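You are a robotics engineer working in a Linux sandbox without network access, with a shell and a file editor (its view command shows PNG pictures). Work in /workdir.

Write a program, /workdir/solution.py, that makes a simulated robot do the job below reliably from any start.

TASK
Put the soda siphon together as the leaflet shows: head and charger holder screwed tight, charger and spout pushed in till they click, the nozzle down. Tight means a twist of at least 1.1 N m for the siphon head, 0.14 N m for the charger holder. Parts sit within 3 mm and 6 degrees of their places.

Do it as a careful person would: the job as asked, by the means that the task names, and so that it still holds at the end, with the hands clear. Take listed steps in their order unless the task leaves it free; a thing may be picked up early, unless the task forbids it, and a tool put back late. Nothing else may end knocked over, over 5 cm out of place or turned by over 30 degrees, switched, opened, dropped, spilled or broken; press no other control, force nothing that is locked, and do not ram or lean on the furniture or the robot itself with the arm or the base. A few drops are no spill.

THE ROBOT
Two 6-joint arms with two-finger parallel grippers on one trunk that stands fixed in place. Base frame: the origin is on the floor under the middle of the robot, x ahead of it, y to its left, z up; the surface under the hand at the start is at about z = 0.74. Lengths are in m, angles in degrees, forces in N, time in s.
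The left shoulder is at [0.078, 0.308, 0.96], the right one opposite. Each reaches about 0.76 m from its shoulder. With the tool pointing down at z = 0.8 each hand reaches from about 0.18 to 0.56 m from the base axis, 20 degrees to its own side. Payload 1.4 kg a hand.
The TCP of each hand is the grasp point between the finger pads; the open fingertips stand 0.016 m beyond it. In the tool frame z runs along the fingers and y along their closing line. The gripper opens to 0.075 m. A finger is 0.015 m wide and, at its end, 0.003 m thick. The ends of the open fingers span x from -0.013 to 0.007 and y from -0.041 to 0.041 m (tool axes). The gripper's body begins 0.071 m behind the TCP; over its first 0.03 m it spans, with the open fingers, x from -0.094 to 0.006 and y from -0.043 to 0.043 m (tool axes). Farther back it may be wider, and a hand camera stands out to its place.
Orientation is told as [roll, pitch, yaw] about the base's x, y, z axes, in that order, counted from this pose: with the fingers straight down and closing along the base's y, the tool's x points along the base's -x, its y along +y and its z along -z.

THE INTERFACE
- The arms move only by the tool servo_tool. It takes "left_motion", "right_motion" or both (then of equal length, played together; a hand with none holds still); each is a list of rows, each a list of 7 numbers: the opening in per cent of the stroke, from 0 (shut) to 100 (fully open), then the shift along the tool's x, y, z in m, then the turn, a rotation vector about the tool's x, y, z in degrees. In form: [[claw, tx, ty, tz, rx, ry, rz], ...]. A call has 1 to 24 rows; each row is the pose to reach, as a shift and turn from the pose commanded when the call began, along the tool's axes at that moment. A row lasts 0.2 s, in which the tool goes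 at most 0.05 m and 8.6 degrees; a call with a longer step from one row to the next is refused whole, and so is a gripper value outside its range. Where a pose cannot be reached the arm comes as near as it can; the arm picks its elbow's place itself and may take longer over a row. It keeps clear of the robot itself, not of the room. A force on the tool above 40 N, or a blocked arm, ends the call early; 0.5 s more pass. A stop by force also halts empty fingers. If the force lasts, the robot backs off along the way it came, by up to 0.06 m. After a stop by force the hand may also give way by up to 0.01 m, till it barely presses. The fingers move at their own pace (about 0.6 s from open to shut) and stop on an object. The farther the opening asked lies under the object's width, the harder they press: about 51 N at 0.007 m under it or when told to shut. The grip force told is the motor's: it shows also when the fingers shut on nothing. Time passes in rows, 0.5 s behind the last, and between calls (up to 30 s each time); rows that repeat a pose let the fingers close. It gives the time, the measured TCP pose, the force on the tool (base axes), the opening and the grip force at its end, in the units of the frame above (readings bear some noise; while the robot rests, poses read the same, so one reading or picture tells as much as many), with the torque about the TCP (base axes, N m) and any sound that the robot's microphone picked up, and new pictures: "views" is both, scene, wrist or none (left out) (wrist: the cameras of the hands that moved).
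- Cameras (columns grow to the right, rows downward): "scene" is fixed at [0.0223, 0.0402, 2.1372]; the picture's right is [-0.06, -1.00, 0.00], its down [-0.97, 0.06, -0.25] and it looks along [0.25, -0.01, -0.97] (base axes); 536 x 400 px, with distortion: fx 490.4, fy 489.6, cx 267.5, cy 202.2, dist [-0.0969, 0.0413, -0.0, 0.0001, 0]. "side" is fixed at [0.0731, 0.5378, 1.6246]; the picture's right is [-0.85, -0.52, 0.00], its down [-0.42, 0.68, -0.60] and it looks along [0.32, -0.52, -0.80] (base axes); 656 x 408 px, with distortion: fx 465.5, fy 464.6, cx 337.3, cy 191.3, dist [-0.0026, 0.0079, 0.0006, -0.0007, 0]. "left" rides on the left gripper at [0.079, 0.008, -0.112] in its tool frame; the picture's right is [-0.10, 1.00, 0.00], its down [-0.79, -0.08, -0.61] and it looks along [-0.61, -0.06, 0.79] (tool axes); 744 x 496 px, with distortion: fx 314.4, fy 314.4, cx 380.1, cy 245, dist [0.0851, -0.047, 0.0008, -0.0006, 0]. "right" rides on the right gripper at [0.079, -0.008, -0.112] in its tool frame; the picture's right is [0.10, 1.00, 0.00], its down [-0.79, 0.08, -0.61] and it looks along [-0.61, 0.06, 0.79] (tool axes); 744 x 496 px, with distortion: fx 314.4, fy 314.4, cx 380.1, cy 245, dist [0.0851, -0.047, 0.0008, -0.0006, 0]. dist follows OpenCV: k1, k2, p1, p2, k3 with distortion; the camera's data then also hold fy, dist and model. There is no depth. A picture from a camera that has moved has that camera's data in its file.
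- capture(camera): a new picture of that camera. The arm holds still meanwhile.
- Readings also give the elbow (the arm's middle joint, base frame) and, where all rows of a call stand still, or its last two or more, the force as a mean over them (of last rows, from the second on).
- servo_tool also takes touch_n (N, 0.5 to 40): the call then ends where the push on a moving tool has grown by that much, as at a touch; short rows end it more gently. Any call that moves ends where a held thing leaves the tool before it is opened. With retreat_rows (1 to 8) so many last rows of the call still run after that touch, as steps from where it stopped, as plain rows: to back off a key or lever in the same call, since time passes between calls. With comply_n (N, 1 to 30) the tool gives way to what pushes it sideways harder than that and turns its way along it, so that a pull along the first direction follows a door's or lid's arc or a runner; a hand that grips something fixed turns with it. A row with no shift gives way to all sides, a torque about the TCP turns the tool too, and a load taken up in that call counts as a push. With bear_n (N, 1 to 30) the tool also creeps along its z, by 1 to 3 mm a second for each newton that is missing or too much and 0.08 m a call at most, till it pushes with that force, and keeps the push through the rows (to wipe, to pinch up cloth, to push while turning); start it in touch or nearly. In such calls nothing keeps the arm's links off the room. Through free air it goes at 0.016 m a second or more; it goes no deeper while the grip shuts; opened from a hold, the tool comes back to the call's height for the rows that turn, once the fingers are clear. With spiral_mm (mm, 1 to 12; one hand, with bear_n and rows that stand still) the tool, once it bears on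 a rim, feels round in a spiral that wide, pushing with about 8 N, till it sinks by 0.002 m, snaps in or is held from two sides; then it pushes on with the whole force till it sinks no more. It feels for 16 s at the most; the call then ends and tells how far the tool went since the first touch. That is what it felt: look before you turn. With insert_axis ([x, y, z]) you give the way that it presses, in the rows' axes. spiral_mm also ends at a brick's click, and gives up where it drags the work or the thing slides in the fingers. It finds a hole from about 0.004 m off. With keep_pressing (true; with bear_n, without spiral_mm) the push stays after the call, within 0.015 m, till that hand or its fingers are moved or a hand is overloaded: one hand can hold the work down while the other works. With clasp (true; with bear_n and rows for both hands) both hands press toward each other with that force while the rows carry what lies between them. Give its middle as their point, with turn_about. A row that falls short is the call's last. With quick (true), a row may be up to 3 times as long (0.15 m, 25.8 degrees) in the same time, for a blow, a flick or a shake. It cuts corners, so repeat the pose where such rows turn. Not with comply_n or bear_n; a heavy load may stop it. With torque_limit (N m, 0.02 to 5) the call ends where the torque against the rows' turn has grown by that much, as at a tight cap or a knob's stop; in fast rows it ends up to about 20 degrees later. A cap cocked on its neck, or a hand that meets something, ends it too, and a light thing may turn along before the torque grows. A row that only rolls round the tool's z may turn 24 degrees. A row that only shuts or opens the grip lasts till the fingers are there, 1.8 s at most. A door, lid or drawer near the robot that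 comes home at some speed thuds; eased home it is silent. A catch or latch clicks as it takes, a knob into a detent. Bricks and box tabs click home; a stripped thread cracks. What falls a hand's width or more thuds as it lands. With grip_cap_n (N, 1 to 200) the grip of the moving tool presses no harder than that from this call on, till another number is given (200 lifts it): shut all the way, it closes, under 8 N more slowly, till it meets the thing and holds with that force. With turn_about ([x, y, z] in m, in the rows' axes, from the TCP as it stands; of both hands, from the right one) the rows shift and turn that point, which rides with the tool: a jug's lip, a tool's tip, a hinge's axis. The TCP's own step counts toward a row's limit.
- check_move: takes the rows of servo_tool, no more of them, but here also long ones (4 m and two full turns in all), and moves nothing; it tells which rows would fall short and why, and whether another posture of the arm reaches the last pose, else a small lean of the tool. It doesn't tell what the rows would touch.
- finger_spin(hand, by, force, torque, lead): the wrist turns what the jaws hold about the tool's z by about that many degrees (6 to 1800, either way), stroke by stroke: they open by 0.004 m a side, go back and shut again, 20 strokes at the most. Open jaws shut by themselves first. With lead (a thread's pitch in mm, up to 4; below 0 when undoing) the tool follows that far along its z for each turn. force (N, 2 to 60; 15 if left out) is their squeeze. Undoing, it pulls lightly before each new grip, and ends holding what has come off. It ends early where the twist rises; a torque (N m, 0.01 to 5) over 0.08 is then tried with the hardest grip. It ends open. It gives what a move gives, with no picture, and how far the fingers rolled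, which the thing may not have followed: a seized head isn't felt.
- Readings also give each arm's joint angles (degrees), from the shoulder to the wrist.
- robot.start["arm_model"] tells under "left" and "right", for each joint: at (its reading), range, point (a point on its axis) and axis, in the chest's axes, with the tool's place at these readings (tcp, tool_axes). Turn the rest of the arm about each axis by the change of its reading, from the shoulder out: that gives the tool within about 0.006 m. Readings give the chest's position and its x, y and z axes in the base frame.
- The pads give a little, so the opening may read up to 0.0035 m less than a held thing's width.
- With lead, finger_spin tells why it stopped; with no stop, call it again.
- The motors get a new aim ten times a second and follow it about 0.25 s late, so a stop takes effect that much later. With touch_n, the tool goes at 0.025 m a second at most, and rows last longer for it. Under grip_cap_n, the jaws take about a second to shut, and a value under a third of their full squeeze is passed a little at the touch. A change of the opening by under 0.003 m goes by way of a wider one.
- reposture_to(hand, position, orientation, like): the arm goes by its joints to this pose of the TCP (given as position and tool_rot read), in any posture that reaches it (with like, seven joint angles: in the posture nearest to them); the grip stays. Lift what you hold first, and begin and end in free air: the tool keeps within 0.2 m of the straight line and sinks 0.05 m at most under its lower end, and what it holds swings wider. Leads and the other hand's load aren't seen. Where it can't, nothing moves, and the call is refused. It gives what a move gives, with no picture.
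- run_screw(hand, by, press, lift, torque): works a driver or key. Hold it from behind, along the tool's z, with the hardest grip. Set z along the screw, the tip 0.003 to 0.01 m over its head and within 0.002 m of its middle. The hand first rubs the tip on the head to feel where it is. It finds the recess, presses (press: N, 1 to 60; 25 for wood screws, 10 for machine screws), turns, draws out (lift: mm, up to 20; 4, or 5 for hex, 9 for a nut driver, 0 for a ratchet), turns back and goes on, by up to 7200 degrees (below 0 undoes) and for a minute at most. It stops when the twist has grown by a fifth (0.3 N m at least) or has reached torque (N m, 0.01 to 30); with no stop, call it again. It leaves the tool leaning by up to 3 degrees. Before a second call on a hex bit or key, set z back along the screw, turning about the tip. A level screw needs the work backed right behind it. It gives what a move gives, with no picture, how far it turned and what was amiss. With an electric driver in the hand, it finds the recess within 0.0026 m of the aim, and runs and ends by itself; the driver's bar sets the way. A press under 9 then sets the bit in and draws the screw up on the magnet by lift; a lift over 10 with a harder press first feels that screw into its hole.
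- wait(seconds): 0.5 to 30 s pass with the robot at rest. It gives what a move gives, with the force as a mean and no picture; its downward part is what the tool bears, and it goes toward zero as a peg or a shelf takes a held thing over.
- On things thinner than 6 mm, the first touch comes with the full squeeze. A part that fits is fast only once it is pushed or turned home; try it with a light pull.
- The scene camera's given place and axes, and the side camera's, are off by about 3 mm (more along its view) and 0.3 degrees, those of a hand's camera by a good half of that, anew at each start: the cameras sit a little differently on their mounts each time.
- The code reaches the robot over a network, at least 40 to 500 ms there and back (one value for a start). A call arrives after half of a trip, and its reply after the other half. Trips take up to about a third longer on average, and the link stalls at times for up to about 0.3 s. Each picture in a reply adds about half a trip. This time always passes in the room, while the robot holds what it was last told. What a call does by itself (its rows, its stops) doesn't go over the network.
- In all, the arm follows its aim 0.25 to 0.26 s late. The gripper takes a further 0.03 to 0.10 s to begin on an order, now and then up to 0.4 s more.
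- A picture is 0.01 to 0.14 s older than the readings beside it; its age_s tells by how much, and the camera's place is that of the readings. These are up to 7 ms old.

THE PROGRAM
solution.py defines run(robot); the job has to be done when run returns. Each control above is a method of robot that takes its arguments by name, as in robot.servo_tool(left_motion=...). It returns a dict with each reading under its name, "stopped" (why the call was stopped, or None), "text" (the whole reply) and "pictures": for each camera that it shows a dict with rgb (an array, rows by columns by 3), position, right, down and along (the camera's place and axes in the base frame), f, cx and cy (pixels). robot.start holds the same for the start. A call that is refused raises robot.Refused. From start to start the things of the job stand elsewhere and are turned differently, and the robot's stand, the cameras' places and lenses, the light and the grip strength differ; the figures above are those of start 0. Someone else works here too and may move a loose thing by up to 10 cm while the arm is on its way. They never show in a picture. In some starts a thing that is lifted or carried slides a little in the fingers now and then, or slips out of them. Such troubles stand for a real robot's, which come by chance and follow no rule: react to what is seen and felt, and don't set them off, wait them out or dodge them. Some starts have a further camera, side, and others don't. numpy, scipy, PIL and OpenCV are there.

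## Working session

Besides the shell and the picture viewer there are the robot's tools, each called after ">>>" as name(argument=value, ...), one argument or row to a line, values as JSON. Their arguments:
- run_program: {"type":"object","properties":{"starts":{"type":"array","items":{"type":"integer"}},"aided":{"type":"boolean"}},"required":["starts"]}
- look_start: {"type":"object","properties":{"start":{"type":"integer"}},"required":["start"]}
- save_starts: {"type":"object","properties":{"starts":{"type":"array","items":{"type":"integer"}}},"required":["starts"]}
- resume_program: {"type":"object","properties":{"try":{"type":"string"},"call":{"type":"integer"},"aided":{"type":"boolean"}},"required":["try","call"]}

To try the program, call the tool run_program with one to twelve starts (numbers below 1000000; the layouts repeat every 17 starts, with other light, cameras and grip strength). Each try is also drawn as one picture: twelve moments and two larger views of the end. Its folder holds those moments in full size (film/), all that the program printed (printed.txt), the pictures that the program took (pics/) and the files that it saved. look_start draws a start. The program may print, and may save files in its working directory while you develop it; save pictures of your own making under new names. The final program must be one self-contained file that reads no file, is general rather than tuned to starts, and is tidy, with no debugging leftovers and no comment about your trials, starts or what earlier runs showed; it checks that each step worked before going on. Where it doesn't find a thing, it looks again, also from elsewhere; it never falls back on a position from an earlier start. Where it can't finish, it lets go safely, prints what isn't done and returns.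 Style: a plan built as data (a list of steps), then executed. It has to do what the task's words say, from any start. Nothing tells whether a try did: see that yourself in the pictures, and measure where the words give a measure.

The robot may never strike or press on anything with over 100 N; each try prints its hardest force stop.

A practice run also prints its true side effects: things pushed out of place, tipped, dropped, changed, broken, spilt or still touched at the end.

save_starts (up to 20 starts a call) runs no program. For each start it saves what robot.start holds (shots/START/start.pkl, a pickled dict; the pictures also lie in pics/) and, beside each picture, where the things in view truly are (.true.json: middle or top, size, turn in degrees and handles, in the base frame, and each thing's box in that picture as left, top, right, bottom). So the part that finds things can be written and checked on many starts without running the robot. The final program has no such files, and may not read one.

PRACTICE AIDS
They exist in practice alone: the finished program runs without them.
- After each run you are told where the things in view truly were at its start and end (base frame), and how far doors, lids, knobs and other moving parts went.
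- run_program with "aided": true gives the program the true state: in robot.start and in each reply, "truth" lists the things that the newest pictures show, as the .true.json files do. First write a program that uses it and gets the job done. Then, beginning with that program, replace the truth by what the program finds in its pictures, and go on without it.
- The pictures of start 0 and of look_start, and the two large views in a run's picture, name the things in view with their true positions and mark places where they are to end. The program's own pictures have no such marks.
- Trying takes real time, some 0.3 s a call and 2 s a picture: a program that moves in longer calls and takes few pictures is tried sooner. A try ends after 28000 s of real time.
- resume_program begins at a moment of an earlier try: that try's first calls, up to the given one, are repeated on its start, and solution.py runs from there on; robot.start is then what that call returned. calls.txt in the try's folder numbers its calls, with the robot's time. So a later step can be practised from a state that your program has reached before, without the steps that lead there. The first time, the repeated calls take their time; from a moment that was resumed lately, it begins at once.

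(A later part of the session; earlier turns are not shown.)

```bash
cd /workdir; cp -r src bak/src_c10; cat src/i_plan.py
```

```text
# ---------------------------------------------------------------- the parts, and where to take them

@dataclasses.dataclass(frozen=True)
class Grip:
    """The middle between the fingers' contacts, the width there and how far the fingertips
    reach past it, in mm; and the leans of the tool that suit it, in degrees."""
    at: tuple
    width: float
    bite: float
    tilts: tuple
    cost: float = 0.0
    slants: tuple = (0,)
    yaws: tuple = (0,)
    flips: tuple = (0, 180)

    def grasps(self):
        """The tool's poses in the part's axes. A shallow bite is taken with the fingers' leading corner."""
        R = tool_turns(self.tilts, [0], self.flips)
        corner = max(5.5 - self.bite, 0) * np.clip(-4 * R[:, 2, 0], -1, 1)
        frames = pose(np.array(self.at) * MM, turn(Z, self.yaws)[:, None] @ turn(X, self.slants)).reshape(-1, 1, 4, 4)
        return (frames @ pose(R=R) @ pose((np.outer(-corner, X) + (self.bite - 16) * Z) * MM)).reshape(-1, 4, 4)

    def opening(self):
        return min(STROKE, (self.width + 20) * MM)

    def middle(self):
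        return (16 - self.bite) * MM * Z


@dataclasses.dataclass(frozen=True)
class Part:
    """How a part is held and how it goes on its base. It enters along its own axis `way`, over `entry` mm,
    with `play` mm to spare at the mouth, and is let go `over` mm short of its seat; below 0 it is pressed.
    It passes further `rims` so many mm short of its seat. The helping hand has the grip `hold` on the siphon.
    While the part stands, the fingers may come as `near` to some things as given in mm."""
    grips: tuple
    base: str = None
    seat: np.ndarray = None
    entry: float = 0.0
    play: float = 0.0
    over: float = 0.0
    way: tuple = (0, 0, -1)
    rims: tuple = ()
    round: bool = True
    snaps: bool = False
    hold: Grip = None
    near: dict = dataclasses.field(default_factory=dict)

    def seats(self):
        return self.seat @ (SPINS if self.way[2] else SPINS[:1])


@dataclasses.dataclass(frozen=True)
class Thread:
    """How a part is screwed on: it sinks by `pitch` mm a turn and `travel` mm in all. From a twist of `snug` N m on
    it is turned in steps of `step` degrees toward a twist of `aim`; `enough` makes it tight."""
    grip: Grip
    hold: Grip
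    pitch: float
    travel: float
    snug: float
    enough: float
    aim: float
    step: float


def seat(x, y, z, yaw=0):
    return pose(np.array([x, y, z]) * MM, turn(Z, yaw))


def spins(degrees):
    return pose(R=turn(Z, degrees))


WORKER, HELPER = "right", "left"
BODY = Grip((0, 0, 95), 59.6, 17, (76, 80), flips=(180,))
COLLAR = Grip((0, 0, 164.5), 49.6, 16, (72, 76, 80), flips=(180,))
PARTS = {
    "foot": Part((Grip((0, 35.6, 16), 8.5, 4.5, (0, 15, 30), slants=(14,)),)),
    "bottle": Part((Grip((0, 0, 154), 35.2, 10, (0, 10, 20, 30, 45)), Grip((0, 0, 85), 59.6, 14, (45, 60, 75, 90), 3)),
                   "foot", seat(0, 0, 5), 17, 2.5, -3),
    "sleeve": Part((Grip((0, 0, 53), 35.2, 5, (0, 10, 20, 30, 45, 60, 75)),
                    Grip((0, 0, 16), 27.2, 6, (90, 115, 130, 145), 3)),
                   "bottle", seat(0, 0, 115), 50, 2.3, 4),
    "tube": Part((Grip((0, 0, 152.5), 29.6, 5, (30, 40, 50, 60, 70, 80, 95)), Grip((0, 0, 112), 8, 6, (60, 85, 110, 125))),
                 "sleeve", seat(0, 0, -94), 150, 5, 9),
    "gasket": Part((Grip((0, 0, 3.6), 32, 2.2, (0, 10, 20, 30)),), "tube", seat(0, 0, 155), 16, 2.2, 0.5),
    "head": Part((Grip((0, 0, 46.5), 36, 4, (0, 10, -10, 20, -20, 30, -30), yaws=(90,)),
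                  Grip((0, 0, 12), 49.6, 7, (45, 60, 75, 90, 110, 135), 9, yaws=tuple(range(0, 360, 15)))),
                 "bottle", seat(0, 0, 162), 22, 1.8, -1, rims=(9,), round=False),
    "spout": Part((Grip((-17, 0, 0), 16.2, 5, (0, 10, 20, 30, 45)), Grip((-22, 0, 0), 16.2, 5, (0, -7, -14, -21, -30), 1),
                   Grip((-19, 0, 0), 16.2, 5, (-20, 0, 15, 30), 3, (-78, -66, 66, 78))),
                  "head", seat(0, -32.3, 45, 90), 12, 1.3, 0, (1, 0, 0), round=False, snaps=True, hold=COLLAR,
                  near={"block": 0.5}),
    "charger": Part((Grip((0, 0, 42), 17.8, 14, (0, 10, 20, 30, 45)), Grip((0, 0, 45), 17.8, 5, (30, 45, 60, 75, 90), 2)),
                    "head", seat(52, 0, 45), 10, 2, 0, snaps=True, hold=COLLAR),
    "holder": Part((Grip((0, 0, 48), 30.2, 13, (0, 10, 20, 30, 45)), Grip((0, 0, 48), 30.2, 8, (30, 45, 60, 75, 90), 2)),
                   "head", seat(52, 0, 47.3), 63, 2.5, -1, rims=(7,), hold=COLLAR),
}
THREADS = {
    "head": Thread(Grip((0, 0, 46.5), 36, 4, (10, 5, 15, 20), yaws=(90,), flips=(0,)), BODY, 3, 8.6, 0.3, 1.3, 1.5, 4),
    "holder": Thread(Grip((0, 0, 50), 30.2, 10, (10, 15, 20, 25), flips=(0,)), COLLAR, 2, 5.5, 0.1, 0.25, 0.38, 3),
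}
SPINS = spins(np.arange(0, 360, 15))
STAND_OFF = 0.055
LIFT = 0.045
HOVER = 0.018
PARKED = {side: pose((0.25, 0.35 * OUTWARD[side], 1.0), tool_turns([8], [0])[0]) for side in SIDES}


def backed(tool, distance):
    return tool @ pose(-distance * Z)


def leaning(tools):
    return degrees_between(tools[..., :3, 2], -Z) / 30


def yaw_of(T):
    return np.degrees(np.arctan2(T[..., 1, 0], T[..., 0, 0]))


def off_seat(belief, name):
    """How far a part is short of its seat and beside it, in mm, and by how many degrees it leans there."""
    part = PARTS[name]
    T, mouth = inverse(part.seat) @ belief.relative(name, part.base)[0], -np.array(part.way) * part.entry * MM
    off = (apply(T, mouth) - mouth) / MM
    return -off @ part.way, norm(cross(off, np.array(part.way))), degrees_between(T[:3, 2], Z)


def seated(belief, name):
    if name not in belief.local or belief.parent[name] != PARTS[name].base:
        return False
    short, beside, lean = off_seat(belief, name)
    return abs(short) < 3 and beside < 3 and lean < 5


def rate(room, tools, **near):
    """A cost for each row of tool poses; infinite where one is out of reach or too near to something.
    Things named may come as near as given, in mm, and after failures nearer by the leeway."""
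    q, free = room.belief.posture(room.side, tools)
    free = free.min(-1)
    cost, chosen = np.full(free.shape, np.inf), free > 2
    if chosen.any():
        gaps = room.gaps(q[chosen].reshape(-1, 6)).reshape(chosen.sum(), tools.shape[-3], -1).min(1)
        least, easy = room.needs(4, **near), room.needs(22, **{name: gap + 0.1 for name, gap in near.items()})
        leeway = room.belief.leeway * np.isin(room.names, [*SHAPES, "table"])
        cost[chosen] = np.where((gaps >= least - leeway).all(1), 5 * ramp(free[chosen], 14, 2) ** 2
                                + 6 * (ramp(gaps, easy, least) ** 2).sum(1), np.inf)
    return cost


def room_for(rig, side, steadied=False, **options):
    """The room as it will be with the other arm out of the way, unless that arm holds something or is to."""
    belief, other = rig.belief.copy(), OTHER[side]
    if other not in rig.grips:
        belief.moved(other, rig.steady if steadied else belief.posture(other, PARKED[other])[0])
    return Room(belief, rig.widths, side, **options)


def rate_grasps(rig, side, grip, tools, lift=0.0, without=(), **near):
    """Costs of coming to these tool poses with open fingers, and of lifting from there."""
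    stations = [tools, rig.belief.eased(side, backed(tools, STAND_OFF))] + [shifted(tools, lift * Z)] * (lift > 0)
    return rate(room_for(rig, side, width=grip.opening(), without=without), np.stack(stations, -3), **near)


def rate_picks(rig, side, name, grip):
    """For each grasp of a grip, the cost of taking a part with it and the best turn of it about the part."""
    belief, part = rig.belief, PARTS[name]
    T = belief.pose(name)
    turns = spins(np.degrees(np.arctan2(T[2, 1], T[2, 0]))) @ SPINS if part.round else SPINS[:1]
    tools = T @ turns @ grip.grasps()[:, None]
    near = {other: -2.5 for other in belief.stack(name)} | {"table": 0.3, name: 0.5} | part.near
    cost = rate_grasps(rig, side, grip, tools, LIFT, **near) + leaning(tools) + grip.cost
    cost += (abs(T[2, 2]) < 0.7) * 40 * np.abs(tools[..., 2, 1])
    return cost.min(1), turns[cost.argmin(1)]


def rate_placings(rig, side, name, grip, grasps, goals, entry=0):
    """Costs by grasp and by pose that the part may be put in: on its base if it enters there, else on the table."""
    part, tools = PARTS[name], goals @ grasps[:, None]
    out = (-rotate(axes(goals), part.way) if entry else Z) * (entry * MM + HOVER)
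    near = {other: -2.5 for other in rig.belief.stack(part.base)} if entry else part.near
    stations = [tools, shifted(tools, out / 2), shifted(tools, out), rig.belief.eased(side, backed(tools, 0.04))]
    room = room_for(rig, side, bool(entry and part.hold), width=(grip.width + 12) * MM, without=[name])
    return rate(room, np.stack(stations, 2), table=0.3, **near) + leaning(tools)


@dataclasses.dataclass
class Choice:
    cost: float
    side: str
    grip: Grip
    grasp: np.ndarray
    spin: np.ndarray


def choose(rig, name, goals, entry=0, sides=SIDES):
    """The best hand and grasp to take a part and put it in one of the goal poses."""
    best = Choice(np.inf, None, None, None, None)
    for grip, side in itertools.product(PARTS[name].grips, sides):
        if grip.cost < best.cost:
            (cost, turns), grasps = rate_picks(rig, side, name, grip), grip.grasps()
            for i in np.flatnonzero(cost < best.cost):
                total = cost[i] + rate_placings(rig, side, name, grip, grasps[i, None], goals, entry).min()
                best = Choice(total, side, grip, grasps[i], turns[i]) if total < best.cost else best
    return best


def choose_hold(rig, grip, without=()):
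    """The cost of the best hold on the bottle from the side, and that grasp."""
    grasps = (spins(np.arange(0, 360, 3)) @ grip.grasps()[:, None]).reshape(-1, 4, 4)
    cost = rate_grasps(rig, HELPER, grip, rig.belief.pose("bottle") @ grasps, without=without, bottle=2, head=3, table=6)
    return cost.min(), grasps[cost.argmin()]


def choose_stroke(rig, name, grip, wanted):
    """The grasp from which a part can be turned farthest toward so many degrees clockwise, and how far that is.
    The head leaves room for the fingers on two sides only."""
    turns = -np.sign(wanted) * np.arange(0, 360, 5)
    grasps = spins(turns) @ grip.grasps()[:, None]
    cost = rate_grasps(rig, WORKER, grip, rig.belief.pose(name) @ grasps, without=[name], tube=-9, gasket=-9)
    ahead = sliding_window_view(np.tile(cost, 2), len(turns), 1)[:, :len(turns)]
    reach = np.minimum(5 * (np.cumsum(ahead, -1) < np.inf).sum(-1) - 5, abs(wanted))
    askew = 0 if PARTS[name].round else np.abs((turns + 90) % 180 - 90)
    merit = np.where(askew <= 20, reach - 0.7 * askew - 2 * cost, -np.inf)
    best = np.unravel_index(merit.argmax(), merit.shape)
    if not np.isfinite(merit[best]) or reach[best] <= 0:
        raise Trouble(f"the hand has no room to turn the {name}")
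    return grasps[best], np.sign(wanted) * reach[best]


# ---------------------------------------------------------------- places on the table

def crowding(belief, name, poses, others):
    """For each pose, the gap that a thing would have to some others and to the table's edges."""
    centres, radii = apply(poses, SHAPES[name].filling[:, :3]), SHAPES[name].filling[:, 3]
    gaps = [SHAPES[other].gap(belief.pose(other), centres, radii, 0.15) for other in others]
    return np.min(gaps + [inside_table(belief, centres) - radii], (0, -1))


def off_work(name, poses, spots):
    """The gap between a thing and the siphon on its spot, or the hand that holds it while that thing still waits."""
    offsets = (apply(poses, SHAPES[name].filling[:, :3]) - spots[..., None, :]) * [1, 1, 0]
    if name not in PARTS or PARTS[name].hold:
        arm = turn(Z, 60) @ X
        offsets = offsets - np.clip(offsets @ arm, 0, 0.25)[..., None] * arm
    return (norm(offsets) - SHAPES[name].filling[:, 3]).min(-1) - 0.045


def choose_spot(belief):
    """Where to build the siphon, in reach of both hands, and the parts that are in the way there."""
    x, y = (a.ravel() for a in np.meshgrid(np.arange(0.245, 0.375, 0.005), np.arange(-0.13, 0.075, 0.005)))
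    spots = np.vstack([origin(belief.pose("foot")), np.c_[x, y, 0 * x + TABLE]])
    cost = norm((spots[:, :2] - (0.305, -0.055)) / (0.05, 0.06)) ** 2 + 2 * (np.arange(len(spots)) > 0)
    cost += 10 * ramp(norm(spots[:, :2] - (0.06, 0.30)), 0.42, 0.38)
    cost += 8 * ramp(norm(spots[:, :2] - (0.06, -0.30)), 0.40, 0.48) + 50 * ramp(inside_table(belief, spots), 0.07, 0.045)
    cost += 20 * ramp(belief.pose("leaflet")[0, 3] - spots[:, 0], 0.16, 0.12)
    turns = pose(spots)[:, None] @ SPINS[::2] @ PARTS["bottle"].seat @ PARTS["head"].seat @ THREADS["head"].grip.grasps()[0]
    cost += 8 * ramp((belief.posture(WORKER, turns)[1] > 2).sum(1), 8, 5)
    gaps = {name: off_work(name, belief.pose(name), spots) for name in belief.things() if name not in ("foot", "leaflet")}
    gaps["block"] = gaps["block"] + 0.005
    for name, gap in gaps.items():
        cost += 2.5 * ramp(gap, 0.05, 0.015) ** 2 + (gap < 0.015) * {"block": 50, "spout": 50, "charger": 8}.get(name, 1.5)
    best = cost.argmin()
    return spots[best], [name for name in PARTS if name in gaps and name != "spout" and gaps[name][best] < 0.015]


def wanted_grasps(rig, name, onward):
    """The grasps (cost, hand, grip, grasp) that can take a part from where it is, and those with which
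    one of the onward hands can bring it to its seat; the best first."""
    belief, part, hand = rig.belief, PARTS[name], rig.belief.root(name)
    ends = [[(0, hand, rig.grips[hand], inverse(belief.local[name]))] if hand in SIDES else
            [(cost, side, grip, grasp) for side in SIDES if side not in rig.grips for grip in part.grips
             for cost, grasp in zip(rate_picks(rig, side, name, grip)[0], grip.grasps())]]
    if onward:
        seats = belief.pose(part.base) @ part.seats()
        ends.append([(cost, side, grip, grasp) for side in onward for grip in part.grips for cost, grasp in zip(
            rate_placings(rig, side, name, grip, grip.grasps(), seats, part.entry).min(1) + grip.cost, grip.grasps())])
    return [sorted((option for option in options if option[0] < np.inf), key=lambda option: option[0]) for options in ends]


def rate_places(rig, name, places, ends):
    """A cost for each row of poses of a part; one grasp of each of the ends must be possible there."""
    total = np.zeros(len(places))
    for options in ends:
        total += np.min([np.full(len(places), np.inf)] + [
            cost + rate_placings(rig, side, name, grip, grasp[None], places.reshape(-1, 4, 4)).reshape(len(places), -1).min(1)
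            for cost, side, grip, grasp in options], 0)
    return total


def table_places(rig, name, rest):
    """Free places for a part to rest in some way, each a row of poses that look alike, and a cost for each."""
    belief = rig.belief
    centred = shifted(rest.pose(), -apply(rest.pose(), SHAPES[name].centre) * [1, 1, 0])
    x, y = (a.ravel() for a in np.meshgrid(np.arange(0.22, 0.50, 0.025), np.arange(-0.36, 0.37, 0.03)))
    places = pose(np.c_[x, y, 0 * x + TABLE])[:, None] @ SPINS[::2] @ centred
    places = places if PARTS[name].round and abs(centred[2, 2]) > 0.99 else places.reshape(-1, 1, 4, 4)
    gaps = np.minimum(crowding(belief, name, places, set(belief.things()) - {name}), off_work(name, places, rig.spot) - 0.015)
    crowded, far = 8 * ramp(gaps.min(1), 0.06, 0.012) ** 2, norm(origin(places[:, 0]) - origin(belief.pose(name)))
    order = np.argsort(crowded + far + np.arange(len(places)) % 7 / 3)
    chosen = order[crowded[order] < 8][:480 // places.shape[1]]
    return places[chosen], crowded[chosen] + 3 * far[chosen] + rest.cost


def free_place(rig, name, onward=()):
    """Poses on the table that a part can be brought to, and from which, if there are such, one of the onward hands
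    can bring it to its seat."""
    belief, ends, best = rig.belief, wanted_grasps(rig, name, onward), (np.inf, None)
    choices = [table_places(rig, name, rest) for rest in RESTS[name] if rest.mm < 1]
    for count in (7, 24):
        for places, cost in choices:
            if cost.min(initial=np.inf) < best[0]:
                from_above = [[o for o in options if (places[0, 0] @ o[3])[2, 2] < -0.25][:count] for options in ends]
                cost = cost + rate_places(rig, name, places, from_above)
                best = min(best, (cost.min(), places[cost.argmin()]), key=lambda place: place[0])
        if best[0] < np.inf:
            return best[1]
    if onward and belief.leeway > MM:
        return free_place(rig, name)
    raise Trouble(f"no hand can put the {name} in another place")


def swung(spout, degrees):
    """Poses of the spout, turned about its nozzle."""
    return spout @ seat(-35.7, 0, 0) @ spins(degrees) @ seat(35.7, 0, 0)


# ---------------------------------------------------------------- places to look from

GAZE = pose(origin(MOUNT) * [1, 0, 1], turn(Y, -21))


def viewpoint(rig, side, points, doubt=None, subject=(), later=(), distances=(0.2, 0.26, 0.32), tilts=(15, 35, 55, 72)):
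    """The posture from which a hand's camera shows some points of a subject unhidden and takes most of the doubt
    away, or None. It stays well clear of the other arm, also in the postures that this will take later."""
    belief, other = rig.belief, OTHER[side]
    turns = tool_turns(tilts, np.arange(0, 360, 20), (0, 60, -60, 120, -120))
    gazes = np.concatenate([backed(pose(points.mean(0), turns), distance) for distance in distances])
    tools, room, cost = gazes @ inverse(GAZE), Room(belief, rig.widths, side), np.zeros(len(gazes))
    for posture in (belief.q[other], *later):
        ahead, free = belief.copy(), np.isfinite(cost)
        ahead.moved(other, posture)
        cost[free] = np.maximum(cost[free], rate(Room(ahead, rig.widths, side), tools[free, None], arm=38))
    free = np.isfinite(cost)
    if not free.any():
        return None
    q, eyes, along = belief.posture(side, tools[free])[0], origin(gazes[free]), gazes[free][:, :3, 2]
    balls = [np.column_stack(robot_balls(belief, other, belief.q[other], rig.widths[other]))]
    balls += [np.c_[apply(belief.pose(n), SHAPES[n].filling[:, :3]), SHAPES[n].filling[:, 3]]
              for n in belief.things() if n not in subject]
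    balls = np.vstack(balls)
    offsets, spans = balls[:, :3] - points[:, None], (eyes[:, None] - points)[:, :, None]
    nearest = np.clip(dot(offsets, spans) / dot(spans, spans), 0, 1)[..., None] * spans
    cost = cost[free] + 12 * ramp((norm(offsets - nearest) - balls[:, 3]).min(-1), 0.02, 0).mean(1)
    if doubt is not None:
        grain = (norm(eyes - points.mean(0)) * 0.004)[:, None, None]
        told = (np.eye(3) - 0.95 * along[:, :, None] * along[:, None]) / grain ** 2
        left = np.linalg.inv(np.linalg.inv(doubt + (0.1 * MM) ** 2 * np.eye(3)) + told)
        cost += 8 * np.sqrt(np.linalg.eigvalsh(left)[:, -1]) / MM
    best = q[np.argsort(cost + effort(belief.q[side], q) / 80)[:9:3]]
    return next((goal for goal in best if route(room, belief.q[side], goal) is not None), None)
```

```bash
cd /workdir; sed -n 1,290p src/j_job.py
```

```text
# ---------------------------------------------------------------- looking round

SURVEY = [(0.25, 0.32, 0, 0), (0.38, 0.33, 12, 0), (0.38, 0.17, 15, 30), (0.26, 0.13, 0, 10)]
RESTLESS = spread((0.25, 0.25, 0.02), (0.02, 0.02, 0.1))
PUSHED = spread((2.5, 2.5, 0.1), (0.1, 0.1, 2))
SLIPPED = spread(0.6, (1, 2.2, 1))


def park(rig, side):
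    """A hand goes out of the way, unless it holds the siphon."""
    goal = rig.belief.posture(side, PARKED[side])[0]
    if (side not in rig.grips or rig.belief.load(side)) and effort(rig.belief.q[side], goal) > 8:
        rig.travel(side, goal)


def survey(rig):
    """Both hands photograph the table in turn."""
    belief, shots = rig.belief, []
    for side in sorted(SIDES, key=lambda s: -abs(belief.pose(s)[1, 3])):
        park(rig, side)
    for side in SIDES:
        for x, y, tilt, yaw in SURVEY:
            tool = pose((x, y * OUTWARD[side], 0.99), tool_turns([tilt], [-yaw * OUTWARD[side]])[0])
            rig.travel(side, belief.posture(side, tool)[0])
            shots.append(Shot(rig.eyes, side, rig.picture(side)))
        park(rig, side)
    read_survey(rig.eyes, shots)
    middle = pose(origin(belief.pose("leaflet")) - 0.18 * X)
    rig.missing = {name: (middle, {}) for name in MARKS if name not in belief.local}


def look(rig, side, *sought):
    """Takes a picture and brings the belief up to date. Tells of each thing whether it is seen, or None if unsure."""
    belief = rig.belief
    view = rig.eyes.view(side, rig.picture(side))
    for thing in belief.things():
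        if belief.parent[thing] is None and thing != "leaflet":
            belief.loosen(thing, RESTLESS)
    rig.eyes.track_fingers(view)
    return rig.eyes.track_all(view, sought)


def confirmed(rig, name, sides):
    """Whether a closer look shows a thing where it is believed to be; if not, it is forgotten."""
    belief = rig.belief
    for side in sides:
        q = viewpoint(rig, side, apply(belief.pose(name), SHAPES[name].centre)[None], subject=belief.stack(name))
        if q is not None:
            rig.travel(side, q)
            if look(rig, side, name)[name]:
                return True
    belief.forget(name)
    return False


def on_its_seat(rig, name, last):
    """Whether a lost part that was last over its seat now sits there."""
    belief, part = rig.belief, PARTS.get(name)
    if part is None or part.base not in belief.local or belief.root(part.base) != "foot":
        return False
    off = inverse(belief.pose(part.base) @ part.seat) @ last
    if norm(cross(origin(off), np.array(part.way))) > 0.03:
        return False
    belief.put(name, part.seat @ spins(yaw_of(off)), spread((1, 1, 3), (2, 2, 8)), part.base)
    return confirmed(rig, name, [side for side in (WORKER, HELPER) if side not in rig.grips])


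def search(rig, name, last):
    """Looks for a thing on the table from one place after another, first where it last was."""
    belief, shots = rig.belief, []
    hold(rig, None)
    for side in SIDES:
        rise(rig, side)
        rig.claw[side] = rig.claw[side] if side in rig.grips else 100.0
    middle = origin(belief.pose("leaflet")) - 0.18 * X
    places = [middle + (x, y, 0) for x in (-0.1, 0.08) for y in np.arange(-0.3, 0.31, 0.12)]
    for place in [np.r_[last[:2], TABLE]] + sorted(places, key=lambda p: norm(p - last)):
        points = place + np.array(box((-0.04, 0.04), (-0.04, 0.04), (0.02,)))
        side = max(SIDES, key=lambda s: place[1] * OUTWARD[s] - 0.3 * (s in rig.grips))
        park(rig, OTHER[side])
        q = viewpoint(rig, side, points, distances=(0.33, 0.4), tilts=(8, 22, 35))
        if q is not None:
            rig.travel(side, q)
            shots.append(Shot(rig.eyes, side, rig.picture(side)))
            rig.eyes.track_all(shots[-1].recall(rig.eyes))
            if len(shots) > 1 and find_in_shots(rig.eyes, shots[:-4:-1], name):
                if confirmed(rig, name, (side, OTHER[side])):
                    return True
                shots = []
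    return False


def find_all(rig):
    """Finds what is lost, and what has not shown where it should."""
    belief = rig.belief
    for name in [name for name in belief.things() if belief.parent[name] is None]:
        if all(rig.eyes.misses[other] > 1 for other in belief.stack(name)[:2]):
            rig.lose(name)
    for name in (name for name in MARKS if name in rig.missing):
        last, borne = rig.missing[name]
        if not (on_its_seat(rig, name, last) or search(rig, name, apply(last, SHAPES[name].centre))):
            raise Trouble(f"the {name} is nowhere to be seen")
        del rig.missing[name]
        for other, (local, parent) in borne.items():
            belief.local[name] = belief.local[name] @ spins(yaw_of(last) - yaw_of(belief.pose(name)))
            belief.put(other, local, spread(0.7, (1, 1, 8)), parent)


def rise(rig, side):
    """A low hand goes straight up, as far as there is room."""
    hand, room = rig.belief.pose(side), Room(rig.belief, rig.widths, side)
    goals = rig.belief.eased(side, shifted(hand, np.arange(0.03, 0.97 - hand[2, 3], 0.03)[:, None] * Z))
    if len(goals):
        free = np.isfinite(np.cumsum(rate(room, goals[:, None])))
        if free.any():
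            rig.go(side, goals[free][-1])


# ---------------------------------------------------------------- taking and putting

def grasp(rig, side, name, grip, taken):
    """Brings the open hand to a part, watching it, and shuts the fingers on it."""
    belief, planned = rig.belief, rig.belief.pose(name)
    unspun = lambda T: T @ spins(yaw_of(inverse(T) @ planned) * PARTS[name].round)
    tool = lambda back: backed(unspun(belief.pose(name)) @ taken, back)
    rig.claw[side] = grip.opening() / STROKE * 100
    rig.travel(side, belief.posture(side, belief.eased(side, tool(STAND_OFF)))[0])
    belief.loosen(belief.root(name), PUSHED)
    for back, pace in ((0.012, 0.35), (0, 0.2)):
        expected, seen = origin(tool(0)), look(rig, side, name)
        if seen[name] is False or (back and not any(seen[other] for other in belief.stack(name))):
            back_off(rig, side)
            if belief.parent[name] is None:
                rig.lose(name)
            raise Trouble(f"the {name} is not where it was")
        if norm(origin(tool(0)) - expected) > 0.02:
            raise Trouble(f"the {name} has moved")
        rig.go(side, belief.eased(side, tool(back)) if back else tool(0), pace)
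    rig.trim(side, tool(0), 1.2, tries=3)
    if norm(rig.miss(side, tool(0))[0]) > 6:
        back_off(rig, side)
        raise Trouble(f"the hand does not get to the {name}")
    rig.grip(side, 0)
    if not -5 < rig.widths[side] / MM - grip.width < 3.5:
        let_go(rig, side, grip.opening())
        if belief.parent[name] is None:
            rig.lose(name)
        raise Trouble(f"the fingers did not close on the {name}")
    rig.grips[side] = grip


def back_off(rig, side):
    hand = rig.belief.pose(side)
    for goal in (rig.belief.eased(side, backed(hand, 0.04)), shifted(hand, 0.04 * Z)):
        if rig.belief.posture(side, goal)[1] > 0:
            return rig.go(side, goal, 0.3)


def let_go(rig, side, width):
    rig.grips.pop(side, None)
    rig.grip(side, width)
    back_off(rig, side)


def hold(rig, grip):
    """The helping hand steadies the siphon with this grip; with None it lets go."""
    belief = rig.belief
    if rig.grips.get(HELPER) is grip or belief.load(HELPER):
        return
    if HELPER in rig.grips:
        let_go(rig, HELPER, rig.grips[HELPER].opening())
    if grip:
        park(rig, WORKER)
        cost, taken = choose_hold(rig, grip)
        if not np.isfinite(cost):
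            raise Trouble("the helping hand cannot get at the siphon")
        grasp(rig, HELPER, "bottle", grip, taken)
        rig.steady = belief.q[HELPER]
    belief.loosen("foot", PUSHED)
    belief.loosen("bottle", spread((0.5, 0.5, 0.1), 0.7))
    look(rig, HELPER)


def take(rig, name, choice, lift=LIFT):
    """Lifts a part."""
    belief, side, grip = rig.belief, choice.side, choice.grip
    if not np.isfinite(choice.cost):
        raise Trouble(f"no hand can take the {name} to its place")
    park(rig, OTHER[side])
    belief.local[name] = belief.local[name] @ choice.spin
    grasp(rig, side, name, grip, choice.grasp)
    lift, middle = lift + bool(belief.parent[name]) * PARTS[name].entry * MM, apply(choice.grasp, grip.middle())
    belief.attach(name, side)
    belief.loosen(name, spread((0.7, 3, 0.5), (2, 1, 2)), middle)
    belief.tie(name, side, middle, (0, 0, 0), [1], 0.3)
    rig.go(side, shifted(belief.pose(side), lift * Z), pace=0.3)
    check_hold(rig, side)


def may_have_slid(rig, side, cov=SLIPPED):
    belief, name = rig.belief, rig.belief.load(side)
    belief.loosen(name, cov, apply(inverse(belief.local[name]), rig.grips[side].middle()))


def check_hold(rig, side):
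    """Sees how the part lies in the fingers now."""
    may_have_slid(rig, side)
    look(rig, side, rig.belief.load(side))


def rate_held(rig, side, goals, entry):
    name = rig.belief.load(side)
    return rate_placings(rig, side, name, rig.grips[side], inverse(rig.belief.local[name])[None], goals, entry)[0]


def hover(rig, side, frame, seats, entry):
    """Carries a held part to just before the best of its seats; returns the tool's pose as a function of the way left."""
    belief, name = rig.belief, rig.belief.load(side)
    cost = rate_held(rig, side, belief.pose(frame) @ seats, entry)
    if not np.isfinite(cost.min()):
        raise Trouble(f"the {name} cannot be put down as it is held")
    chosen = seats[cost.argmin()]
    out = -np.array(PARTS[name].way) if entry else axes(chosen).T @ Z
    tool = lambda left: belief.pose(frame) @ chosen @ pose(out * left * MM) @ inverse(belief.local[name])
    hovers = np.array([tool(entry + HOVER / MM + more) for more in (20, 10, 0)])
    cost = rate(Room(belief, rig.widths, side), hovers[:, None]) + (0, 2, 4)
    rig.travel(side, belief.posture(side, hovers[cost.argmin() if np.isfinite(cost.min()) else -1])[0])
    if frame:
        belief.loosen(belief.root(frame), PUSHED)
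    check_hold(rig, side)
    return tool


def lower(rig, side, tool):
    """Lowers a held part till it stands, and lets it go."""
    belief, name = rig.belief, rig.belief.load(side)
    rig.go(side, tool(4), pace=0.3)
    rig.go(side, tool(-1), pace=0.15, free=False)
    belief.attach(name, None)
    let_go(rig, side, (rig.grips[side].width + 12) * MM)
    belief.loosen(name, spread(2, 3))


def set_down(rig, side, goals):
    """Puts a held part on the table."""
    belief, name = rig.belief, rig.belief.load(side)
    lower(rig, side, hover(rig, side, None, goals, 0))
    if goals[0][2, 2] > 0.99:
        belief.tie(name, None, (0, 0, 0), (0, 0, TABLE), [2], 0.1, (Z, Z), 0.1)
    if look(rig, side, name)[name] is False:
        rig.lose(name)
        raise Trouble(f"the {name} did not stay where it was put")


def move(rig, name, goals):
    """Puts a part elsewhere on the table."""
    choice = choose(rig, name, goals)
    take(rig, name, choice)
    set_down(rig, choice.side, goals)


def swing(rig, name, onward):
    """Turns the spout about its nozzle, which stays in the block, to where it can be taken to its seat."""
    belief, angles = rig.belief, np.arange(-105, 106, 15)
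    cost = rate_places(rig, name, swung(belief.pose(name), angles)[:, None], wanted_grasps(rig, name, onward))
    angle = angles[(cost + np.abs(angles) / 45).argmin()]
    if not np.isfinite(cost.min()):
        raise Trouble(f"no hand can take the {name} to its place")
    choice = choose(rig, name, swung(belief.pose(name), [angle]))
    take(rig, name, choice, lift=0.005)
    arc = swung(belief.pose(name), np.linspace(0, angle, 8)[1:]) @ inverse(belief.local[name])
    rig.follow(choice.side, belief.posture(choice.side, arc)[0], 0.3, free=False)
    height = origin(arc[-1] @ belief.local[name])[2] - TABLE - origin(IN_BLOCK[0])[2]
    lower(rig, choice.side, lambda left: shifted(arc[-1], (left * MM - height) * Z))


# ---------------------------------------------------------------- fitting

def doubt_across(belief, name):
    """The covariance of a part's leading end against its base, across its way and in the room's axes."""
    part = PARTS[name]
    way = rotate(axes(part.seat), part.way)
    across = axes(belief.pose(part.base)) @ (np.eye(3) - np.outer(way, way))
    return across @ belief.doubt(name, part.base) @ across.T


def widest_doubt(belief, name):
    return np.sqrt(np.linalg.eigvalsh(doubt_across(belief, name))[-1])
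```

```bash
cd /workdir; sed -n 291,563p src/j_job.py; cat src/k_main.py
```

```text
def watch(rig, side, name, later):
    """A free hand goes where its camera shows best how a part meets its base."""
    belief = rig.belief
    if side in rig.grips:
        return
    points = np.array([origin(belief.pose(name)), apply(belief.pose(name), SHAPES[name].centre)])
    doubt = doubt_across(belief, name)
    q = viewpoint(rig, side, points, doubt * (3 * MM) ** 2 / np.trace(doubt), belief.stack(PARTS[name].base), later)
    if q is not None:
        rig.claw[side] = 100.0
        rig.travel(side, q)
        look(rig, side, name)


def astray(rig, side, name):
    """Both hands look at a held part and its base; True if the siphon should show but does not.
    Unless the other hand sees the part, it may have slid in the fingers."""
    mark = "bottle" if "bottle" in rig.belief.stack("foot") else "foot"
    across = look(rig, OTHER[side], name, mark)
    if not across[name]:
        may_have_slid(rig, side)
    seen = (across[mark], look(rig, side, name, mark)[mark])
    return False in seen and True not in seen


def line_up(rig, side, name, tool):
    """Moves and looks until it is sure where the part's leading end is before its seat."""
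    belief, part, other = rig.belief, PARTS[name], OTHER[side]
    later = belief.posture(side, np.array([tool(part.entry), tool(part.entry / 2), tool(0)]))[0]
    sure = (0.35 + part.play / 3.5) * MM
    watch(rig, other, name, later)
    for slack in (1, 1.3, 1.7, 2.5, 3):
        rig.go(side, tool(part.entry + 5), pace=0.2)
        if astray(rig, side, name):
            raise Trouble(f"the {part.base} is not where it was")
        if widest_doubt(belief, name) > slack * sure:
            watch(rig, other, name, later)
        elif norm(rig.miss(side, tool(part.entry + 5), origin(belief.local[name]))[0]) < 4 * slack:
            return
    raise Trouble(f"the {name} does not line up with its place")


def push(rig, side, name, goal):
    """Leads a held part along its way to a goal. Where it meets a rim, it feels round for the way in."""
    belief = rig.belief
    way, share = rotate(axes(belief.pose(name)), PARTS[name].way), np.r_[1:25, 0] / 24
    spiral = rotate(turn(way, 1080 * share), unit(cross(way, X - Y + Z))) * share[:, None]
    for path in [rig.line(side, goal, 0.004)] + [belief.posture(side, shifted(goal, spiral * mm * MM))[0] for mm in (4, 7)]:
        rig.follow(side, path, free=False)
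        if rig.miss(side, goal, origin(belief.local[name]))[0] @ way > -6 or "snap" in rig.heard:
            return
    if not PARTS[name].snaps:
        raise Trouble(f"the {name} does not go in")
    rig.go(side, goal, 0.2, free=False)


def enter(rig, side, name, tool):
    """Leads the part home past its rims, seeing on the way that it does go in."""
    belief, part = rig.belief, PARTS[name]
    way = rotate(axes(belief.pose(name)), part.way)
    for rim in (part.entry, *part.rims):
        left = max(rim - 8, part.over)
        rig.trim(side, tool(rim + 4), max(part.play / 4, 0.55), origin(belief.local[name]), way)
        push(rig, side, name, tool(left))
        if "snap" not in rig.heard and rim == part.entry:
            may_have_slid(rig, side, SLIPPED / 2)
            if astray(rig, side, name) or widest_doubt(belief, name) > max(part.play, 2.5) * MM:
                raise Trouble(f"the {name} is not seen going in")
            off = apply(inverse(belief.pose(part.base) @ part.seat), origin(belief.pose(name))) / MM
            if -off @ part.way > left + 6 + part.snaps or norm(cross(off, np.array(part.way))) > part.play + 2.5:
                raise Trouble(f"the {name} misses its place")
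    if not part.snaps and left > part.over:
        push(rig, side, name, tool(part.over))


def press_home(rig, side, name):
    """Pushes harder and harder until the part clicks, while the other hand pushes back."""
    belief, other = rig.belief, OTHER[side]
    way, at = rotate(axes(belief.pose(name)), PARTS[name].way), origin(belief.pose(name))
    slack = {hand: rig.drives[hand].command for hand in SIDES}
    for push in np.arange(3, 19, 3)[:, None] * way:
        clicked = "snap" in rig.heard
        back = rig.strain(other, -push, at) + rig.strain(other, push * Z, origin(belief.pose("bottle")))
        if not rig.ramp({side: slack[side] + rig.strain(side, push, at), other: slack[other] + back}) or clicked:
            break
    rig.ramp({side: belief.q[side] + rig.drives[side].trail[:, 0], other: slack[other]})
    if "snap" not in rig.heard:
        raise Trouble(f"the {name} does not click")


def settle(belief, name, rows=(0, 1, 2)):
    """The part is known to sit on its base."""
    part = PARTS[name]
    mouth = -np.array(part.way) * part.entry * MM
    belief.tie(name, part.base, mouth, apply(part.seat, mouth), list(rows), 0.7, (Z, Z), 1.0)


def insert(rig, side, name):
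    """Puts a held part on its base, and sees that it sits there."""
    belief, part = rig.belief, PARTS[name]
    tool = hover(rig, side, part.base, part.seats(), part.entry)
    try:
        line_up(rig, side, name, tool)
        rig.heard = ""
        enter(rig, side, name, tool)
        if part.snaps:
            press_home(rig, side, name)
    except Trouble:
        if belief.load(side):
            rig.go(side, tool(part.entry + HOVER / MM), pace=0.2)
            belief.loosen("foot", PUSHED)
            if astray(rig, side, name):
                rig.lose("foot")
        raise
    belief.attach(name, part.base)
    let_go(rig, side, (rig.grips[side].width + 12) * MM)
    belief.local[name] = belief.local[name] @ pose(np.array(part.way) * max(part.over, 0) * 0.7 * MM)
    belief.loosen(name, spread((1.5, 1.5, 2 + part.over / 3), 2), -np.array(part.way) * part.entry * MM)
    if not part.snaps:
        if not any([look(rig, hand, name)[name] for hand in (side, OTHER[side])]):
            rig.lose(name)
        if not seated(belief, name):
            raise Trouble(f"the {name} does not sit in its place")
    settle(belief, name)


# ---------------------------------------------------------------- screwing

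def wind(rig, name, thread, degrees):
    """Turns a gripped part clockwise along its thread by so many degrees, or until it is tight and the twist
    rises no more. Returns how far it went before it began to bind, and the greatest twist."""
    belief, drive, sense = rig.belief, rig.drives[WORKER], np.sign(degrees)
    hand, axis = belief.pose(WORKER), pose(origin(belief.pose(name)))

    def postures(angles):
        screw = pose(-np.outer(2 + sense * thread.pitch * angles / 360, Z) * MM, turn(Z, -sense * angles))
        return belief.posture(WORKER, axis @ screw @ inverse(axis) @ hand)[0]

    aim, went, careful, borne, twists = 0.0, 0.0, 0, 0.0, [0.0]
    while aim < abs(degrees) and max(twists) < (thread.enough if twists[-1] < max(twists) else thread.aim):
        last, aim = aim, min(aim + (thread.step if careful else 50), abs(degrees))
        if careful:
            more, borne = max(twists[-1], 0) - borne, max(twists[-1], 0)
            step = np.diff(postures(np.array([last, aim])), axis=0)[0] + rig.strain(WORKER, torque=-sense * more * Z)
            done = rig.ramp({WORKER: drive.command + step})
        else:
            done, borne = rig.follow(WORKER, postures(np.linspace(last, aim, 6)[1:]), 0.6, free=False,
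                                     torque_limit=thread.snug + 0.04), 0.0
        if "out of reach" in rig.reply["text"]:
            degrees = 0
        turned = (40 - sense * np.degrees(angle_about(Z, hand[:3, 1], belief.pose(WORKER)[:3, 1]))) % 360 - 40
        twists.append(sense * (rig.reply[WORKER + "_ft_torque"][2] - sense * drive.trail[5, 1] * STIFFNESS[5]))
        careful = 3 if not done or twists[-1] > thread.snug else max(careful - 1, 0)
        aim = aim if done else max(turned, last + 1)
        went = turned if max(twists[:-1]) < 0.5 else went
    return sense * went, max(twists)


def stroke(rig, name, thread, wanted):
    """Takes hold of a part on its thread, turns it and lets go; returns how far it went, and the greatest twist."""
    belief = rig.belief
    hold(rig, thread.hold)
    taken, degrees = choose_stroke(rig, name, thread.grip, wanted)
    grasp(rig, WORKER, name, thread.grip, taken)
    turned, twist = wind(rig, name, thread, degrees)
    rig.relax(WORKER)
    sunk = min(thread.pitch * turned / 360, max(off_seat(belief, name)[0] + thread.travel, 0))
    belief.local[name] = belief.local[name] @ seat(0, 0, -sunk, -turned)
    belief.loosen(name, spread((0.3, 0.3, 0.7), (0.5, 0.5, 4 + 6 * twist)))
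    belief.loosen("foot", PUSHED)
    belief.loosen("bottle", spread((0.5, 0.5, 0.1), (twist, twist, 0)))
    settle(belief, name, (0, 1))
    let_go(rig, WORKER, thread.grip.opening())
    look(rig, WORKER, name)
    return turned, twist


# ---------------------------------------------------------------- the steps

def place_foot(rig):
    """Clears a spot that both hands reach well, and stands the foot on it."""
    belief = rig.belief
    rig.spot, in_the_way = choose_spot(belief)
    for name in in_the_way:
        move(rig, name, free_place(rig, name))
    if norm(rig.spot - origin(belief.pose("foot"))) > 0.008:
        move(rig, "foot", pose(rig.spot) @ SPINS)
    if norm(rig.spot - origin(belief.pose("foot"))) > 0.012:
        raise Trouble("the foot is not on its spot")


def fit(rig, name):
    """Brings a part to its seat, by way of another place on the table if no one grasp will do."""
    belief, part = rig.belief, PARTS[name]
    sides = (WORKER,) if part.hold else SIDES
    seats = lambda: belief.pose(part.base) @ part.seats()
    best = lambda: choose(rig, name, seats(), part.entry, sides)
    if belief.stack("foot") == ["foot"] and norm(rig.spot - origin(belief.pose("foot"))) > 0.025:
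        tidy_up(rig)
        place_foot(rig)
    if belief.parent[name] in SIDES and not np.isfinite(rate_held(rig, belief.parent[name], seats(), part.entry).min()):
        set_down(rig, belief.parent[name], free_place(rig, name, sides))
    if belief.parent[name] not in SIDES:
        if seated(belief, name) and not part.snaps:
            return
        hold(rig, part.hold)
        if (choice := best()).cost > 25 and part.hold:
            hold(rig, None)
            choice = best()
        if choice.cost > 25:
            if name == "spout" and belief.pose(name)[2, 2] > 0.9:
                swing(rig, name, sides)
            else:
                move(rig, name, free_place(rig, name, sides))
            choice = best()
        take(rig, name, choice)
    hold(rig, part.hold)
    insert(rig, belief.parent[name], name)


def screw(rig, name):
    """Turns a part, stroke by stroke, until it is tight and all the way down. If it binds early, it is turned back."""
    thread = THREADS[name]
    for _ in range(30):
        twist = stroke(rig, name, thread, 360)[1]
        if twist >= thread.enough:
            break
        if twist > 0.6:
            hold(rig, None)
    else:
        raise Trouble(f"the {name} does not get tight")
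    look(rig, HELPER)
    sunk = -off_seat(rig.belief, name)[0]
    if sunk < thread.travel - 3:
        left = 360 * max(sunk / thread.pitch, 0.5)
        for _ in range(8):
            left += stroke(rig, name, thread, -left)[0] if left > 30 else 0
        raise Trouble(f"the {name} binds before it is down")


def swivel(rig):
    """Turns the whole siphon until its lever points to the helping hand, which then can hold it by the collar."""
    belief = rig.belief
    hold(rig, None)
    park(rig, HELPER)
    along = (belief.pose("bottle") @ choose_hold(rig, COLLAR, without=["head"])[1])[:3, 2]
    yaw = np.clip(np.degrees(np.arctan2(along[0], -along[1])), -55, -25)
    for _ in range(4):
        by = (yaw_of(belief.pose("head")) - yaw + 180) % 360 - 180
        if abs(by) < 7:
            return
        stroke(rig, "head", dataclasses.replace(THREADS["head"], pitch=0, hold=None), by)
    raise Trouble("the siphon does not turn")


def stand_clear(rig):
    hold(rig, None)
    for side in SIDES:
        park(rig, side)


def tidy_up(rig, keep=()):
    """After a mishap: what is lost is looked for, and the hands give up what the step does not need."""
    belief = rig.belief
    if WORKER in rig.grips and not belief.load(WORKER):
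        rig.relax(WORKER)
        let_go(rig, WORKER, rig.grips[WORKER].opening())
    find_all(rig)
    for side in SIDES:
        if belief.load(side) and belief.load(side) not in keep:
            set_down(rig, side, free_place(rig, belief.load(side)))


PLAN = [
    ("look over the table", survey),
    ("stand the foot in the middle", place_foot),
    ("set the bottle in the foot", fit, "bottle"),
    ("put the sleeve in the neck", fit, "sleeve"),
    ("put the riser tube in", fit, "tube"),
    ("lay the gasket on the tube", fit, "gasket"),
    ("set the head on the bottle", fit, "head"),
    ("screw the head tight", screw, "head"),
    ("turn the siphon toward the hands", swivel),
    ("push the spout in", fit, "spout"),
    ("push the charger in", fit, "charger"),
    ("set the holder over the charger", fit, "holder"),
    ("screw the holder tight", screw, "holder"),
    ("take the hands away", stand_clear),
]
TRIES = 10


def attempt(rig, action, arguments):
    """Tries a step until it works, halfway afresh with empty hands; False if it does not."""
    for count in range(TRIES):
        rig.belief.leeway = min(count, 5) * MM
        try:
            if count == TRIES // 2:
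                tidy_up(rig)
                stand_clear(rig)
            tidy_up(rig, arguments)
            action(rig, *arguments)
            return True
        except Exception as trouble:
            print(f"Trouble: {trouble}.")
    return False


def run(robot):
    rig = Rig(robot)
    for number, (_, action, *arguments) in enumerate(PLAN):
        if not attempt(rig, action, arguments):
            rig.missing.clear()
            attempt(rig, stand_clear, ())
            print("Not done:", "; ".join(step[0] for step in PLAN[number:]))
            return
    print("The siphon is put together.")
```

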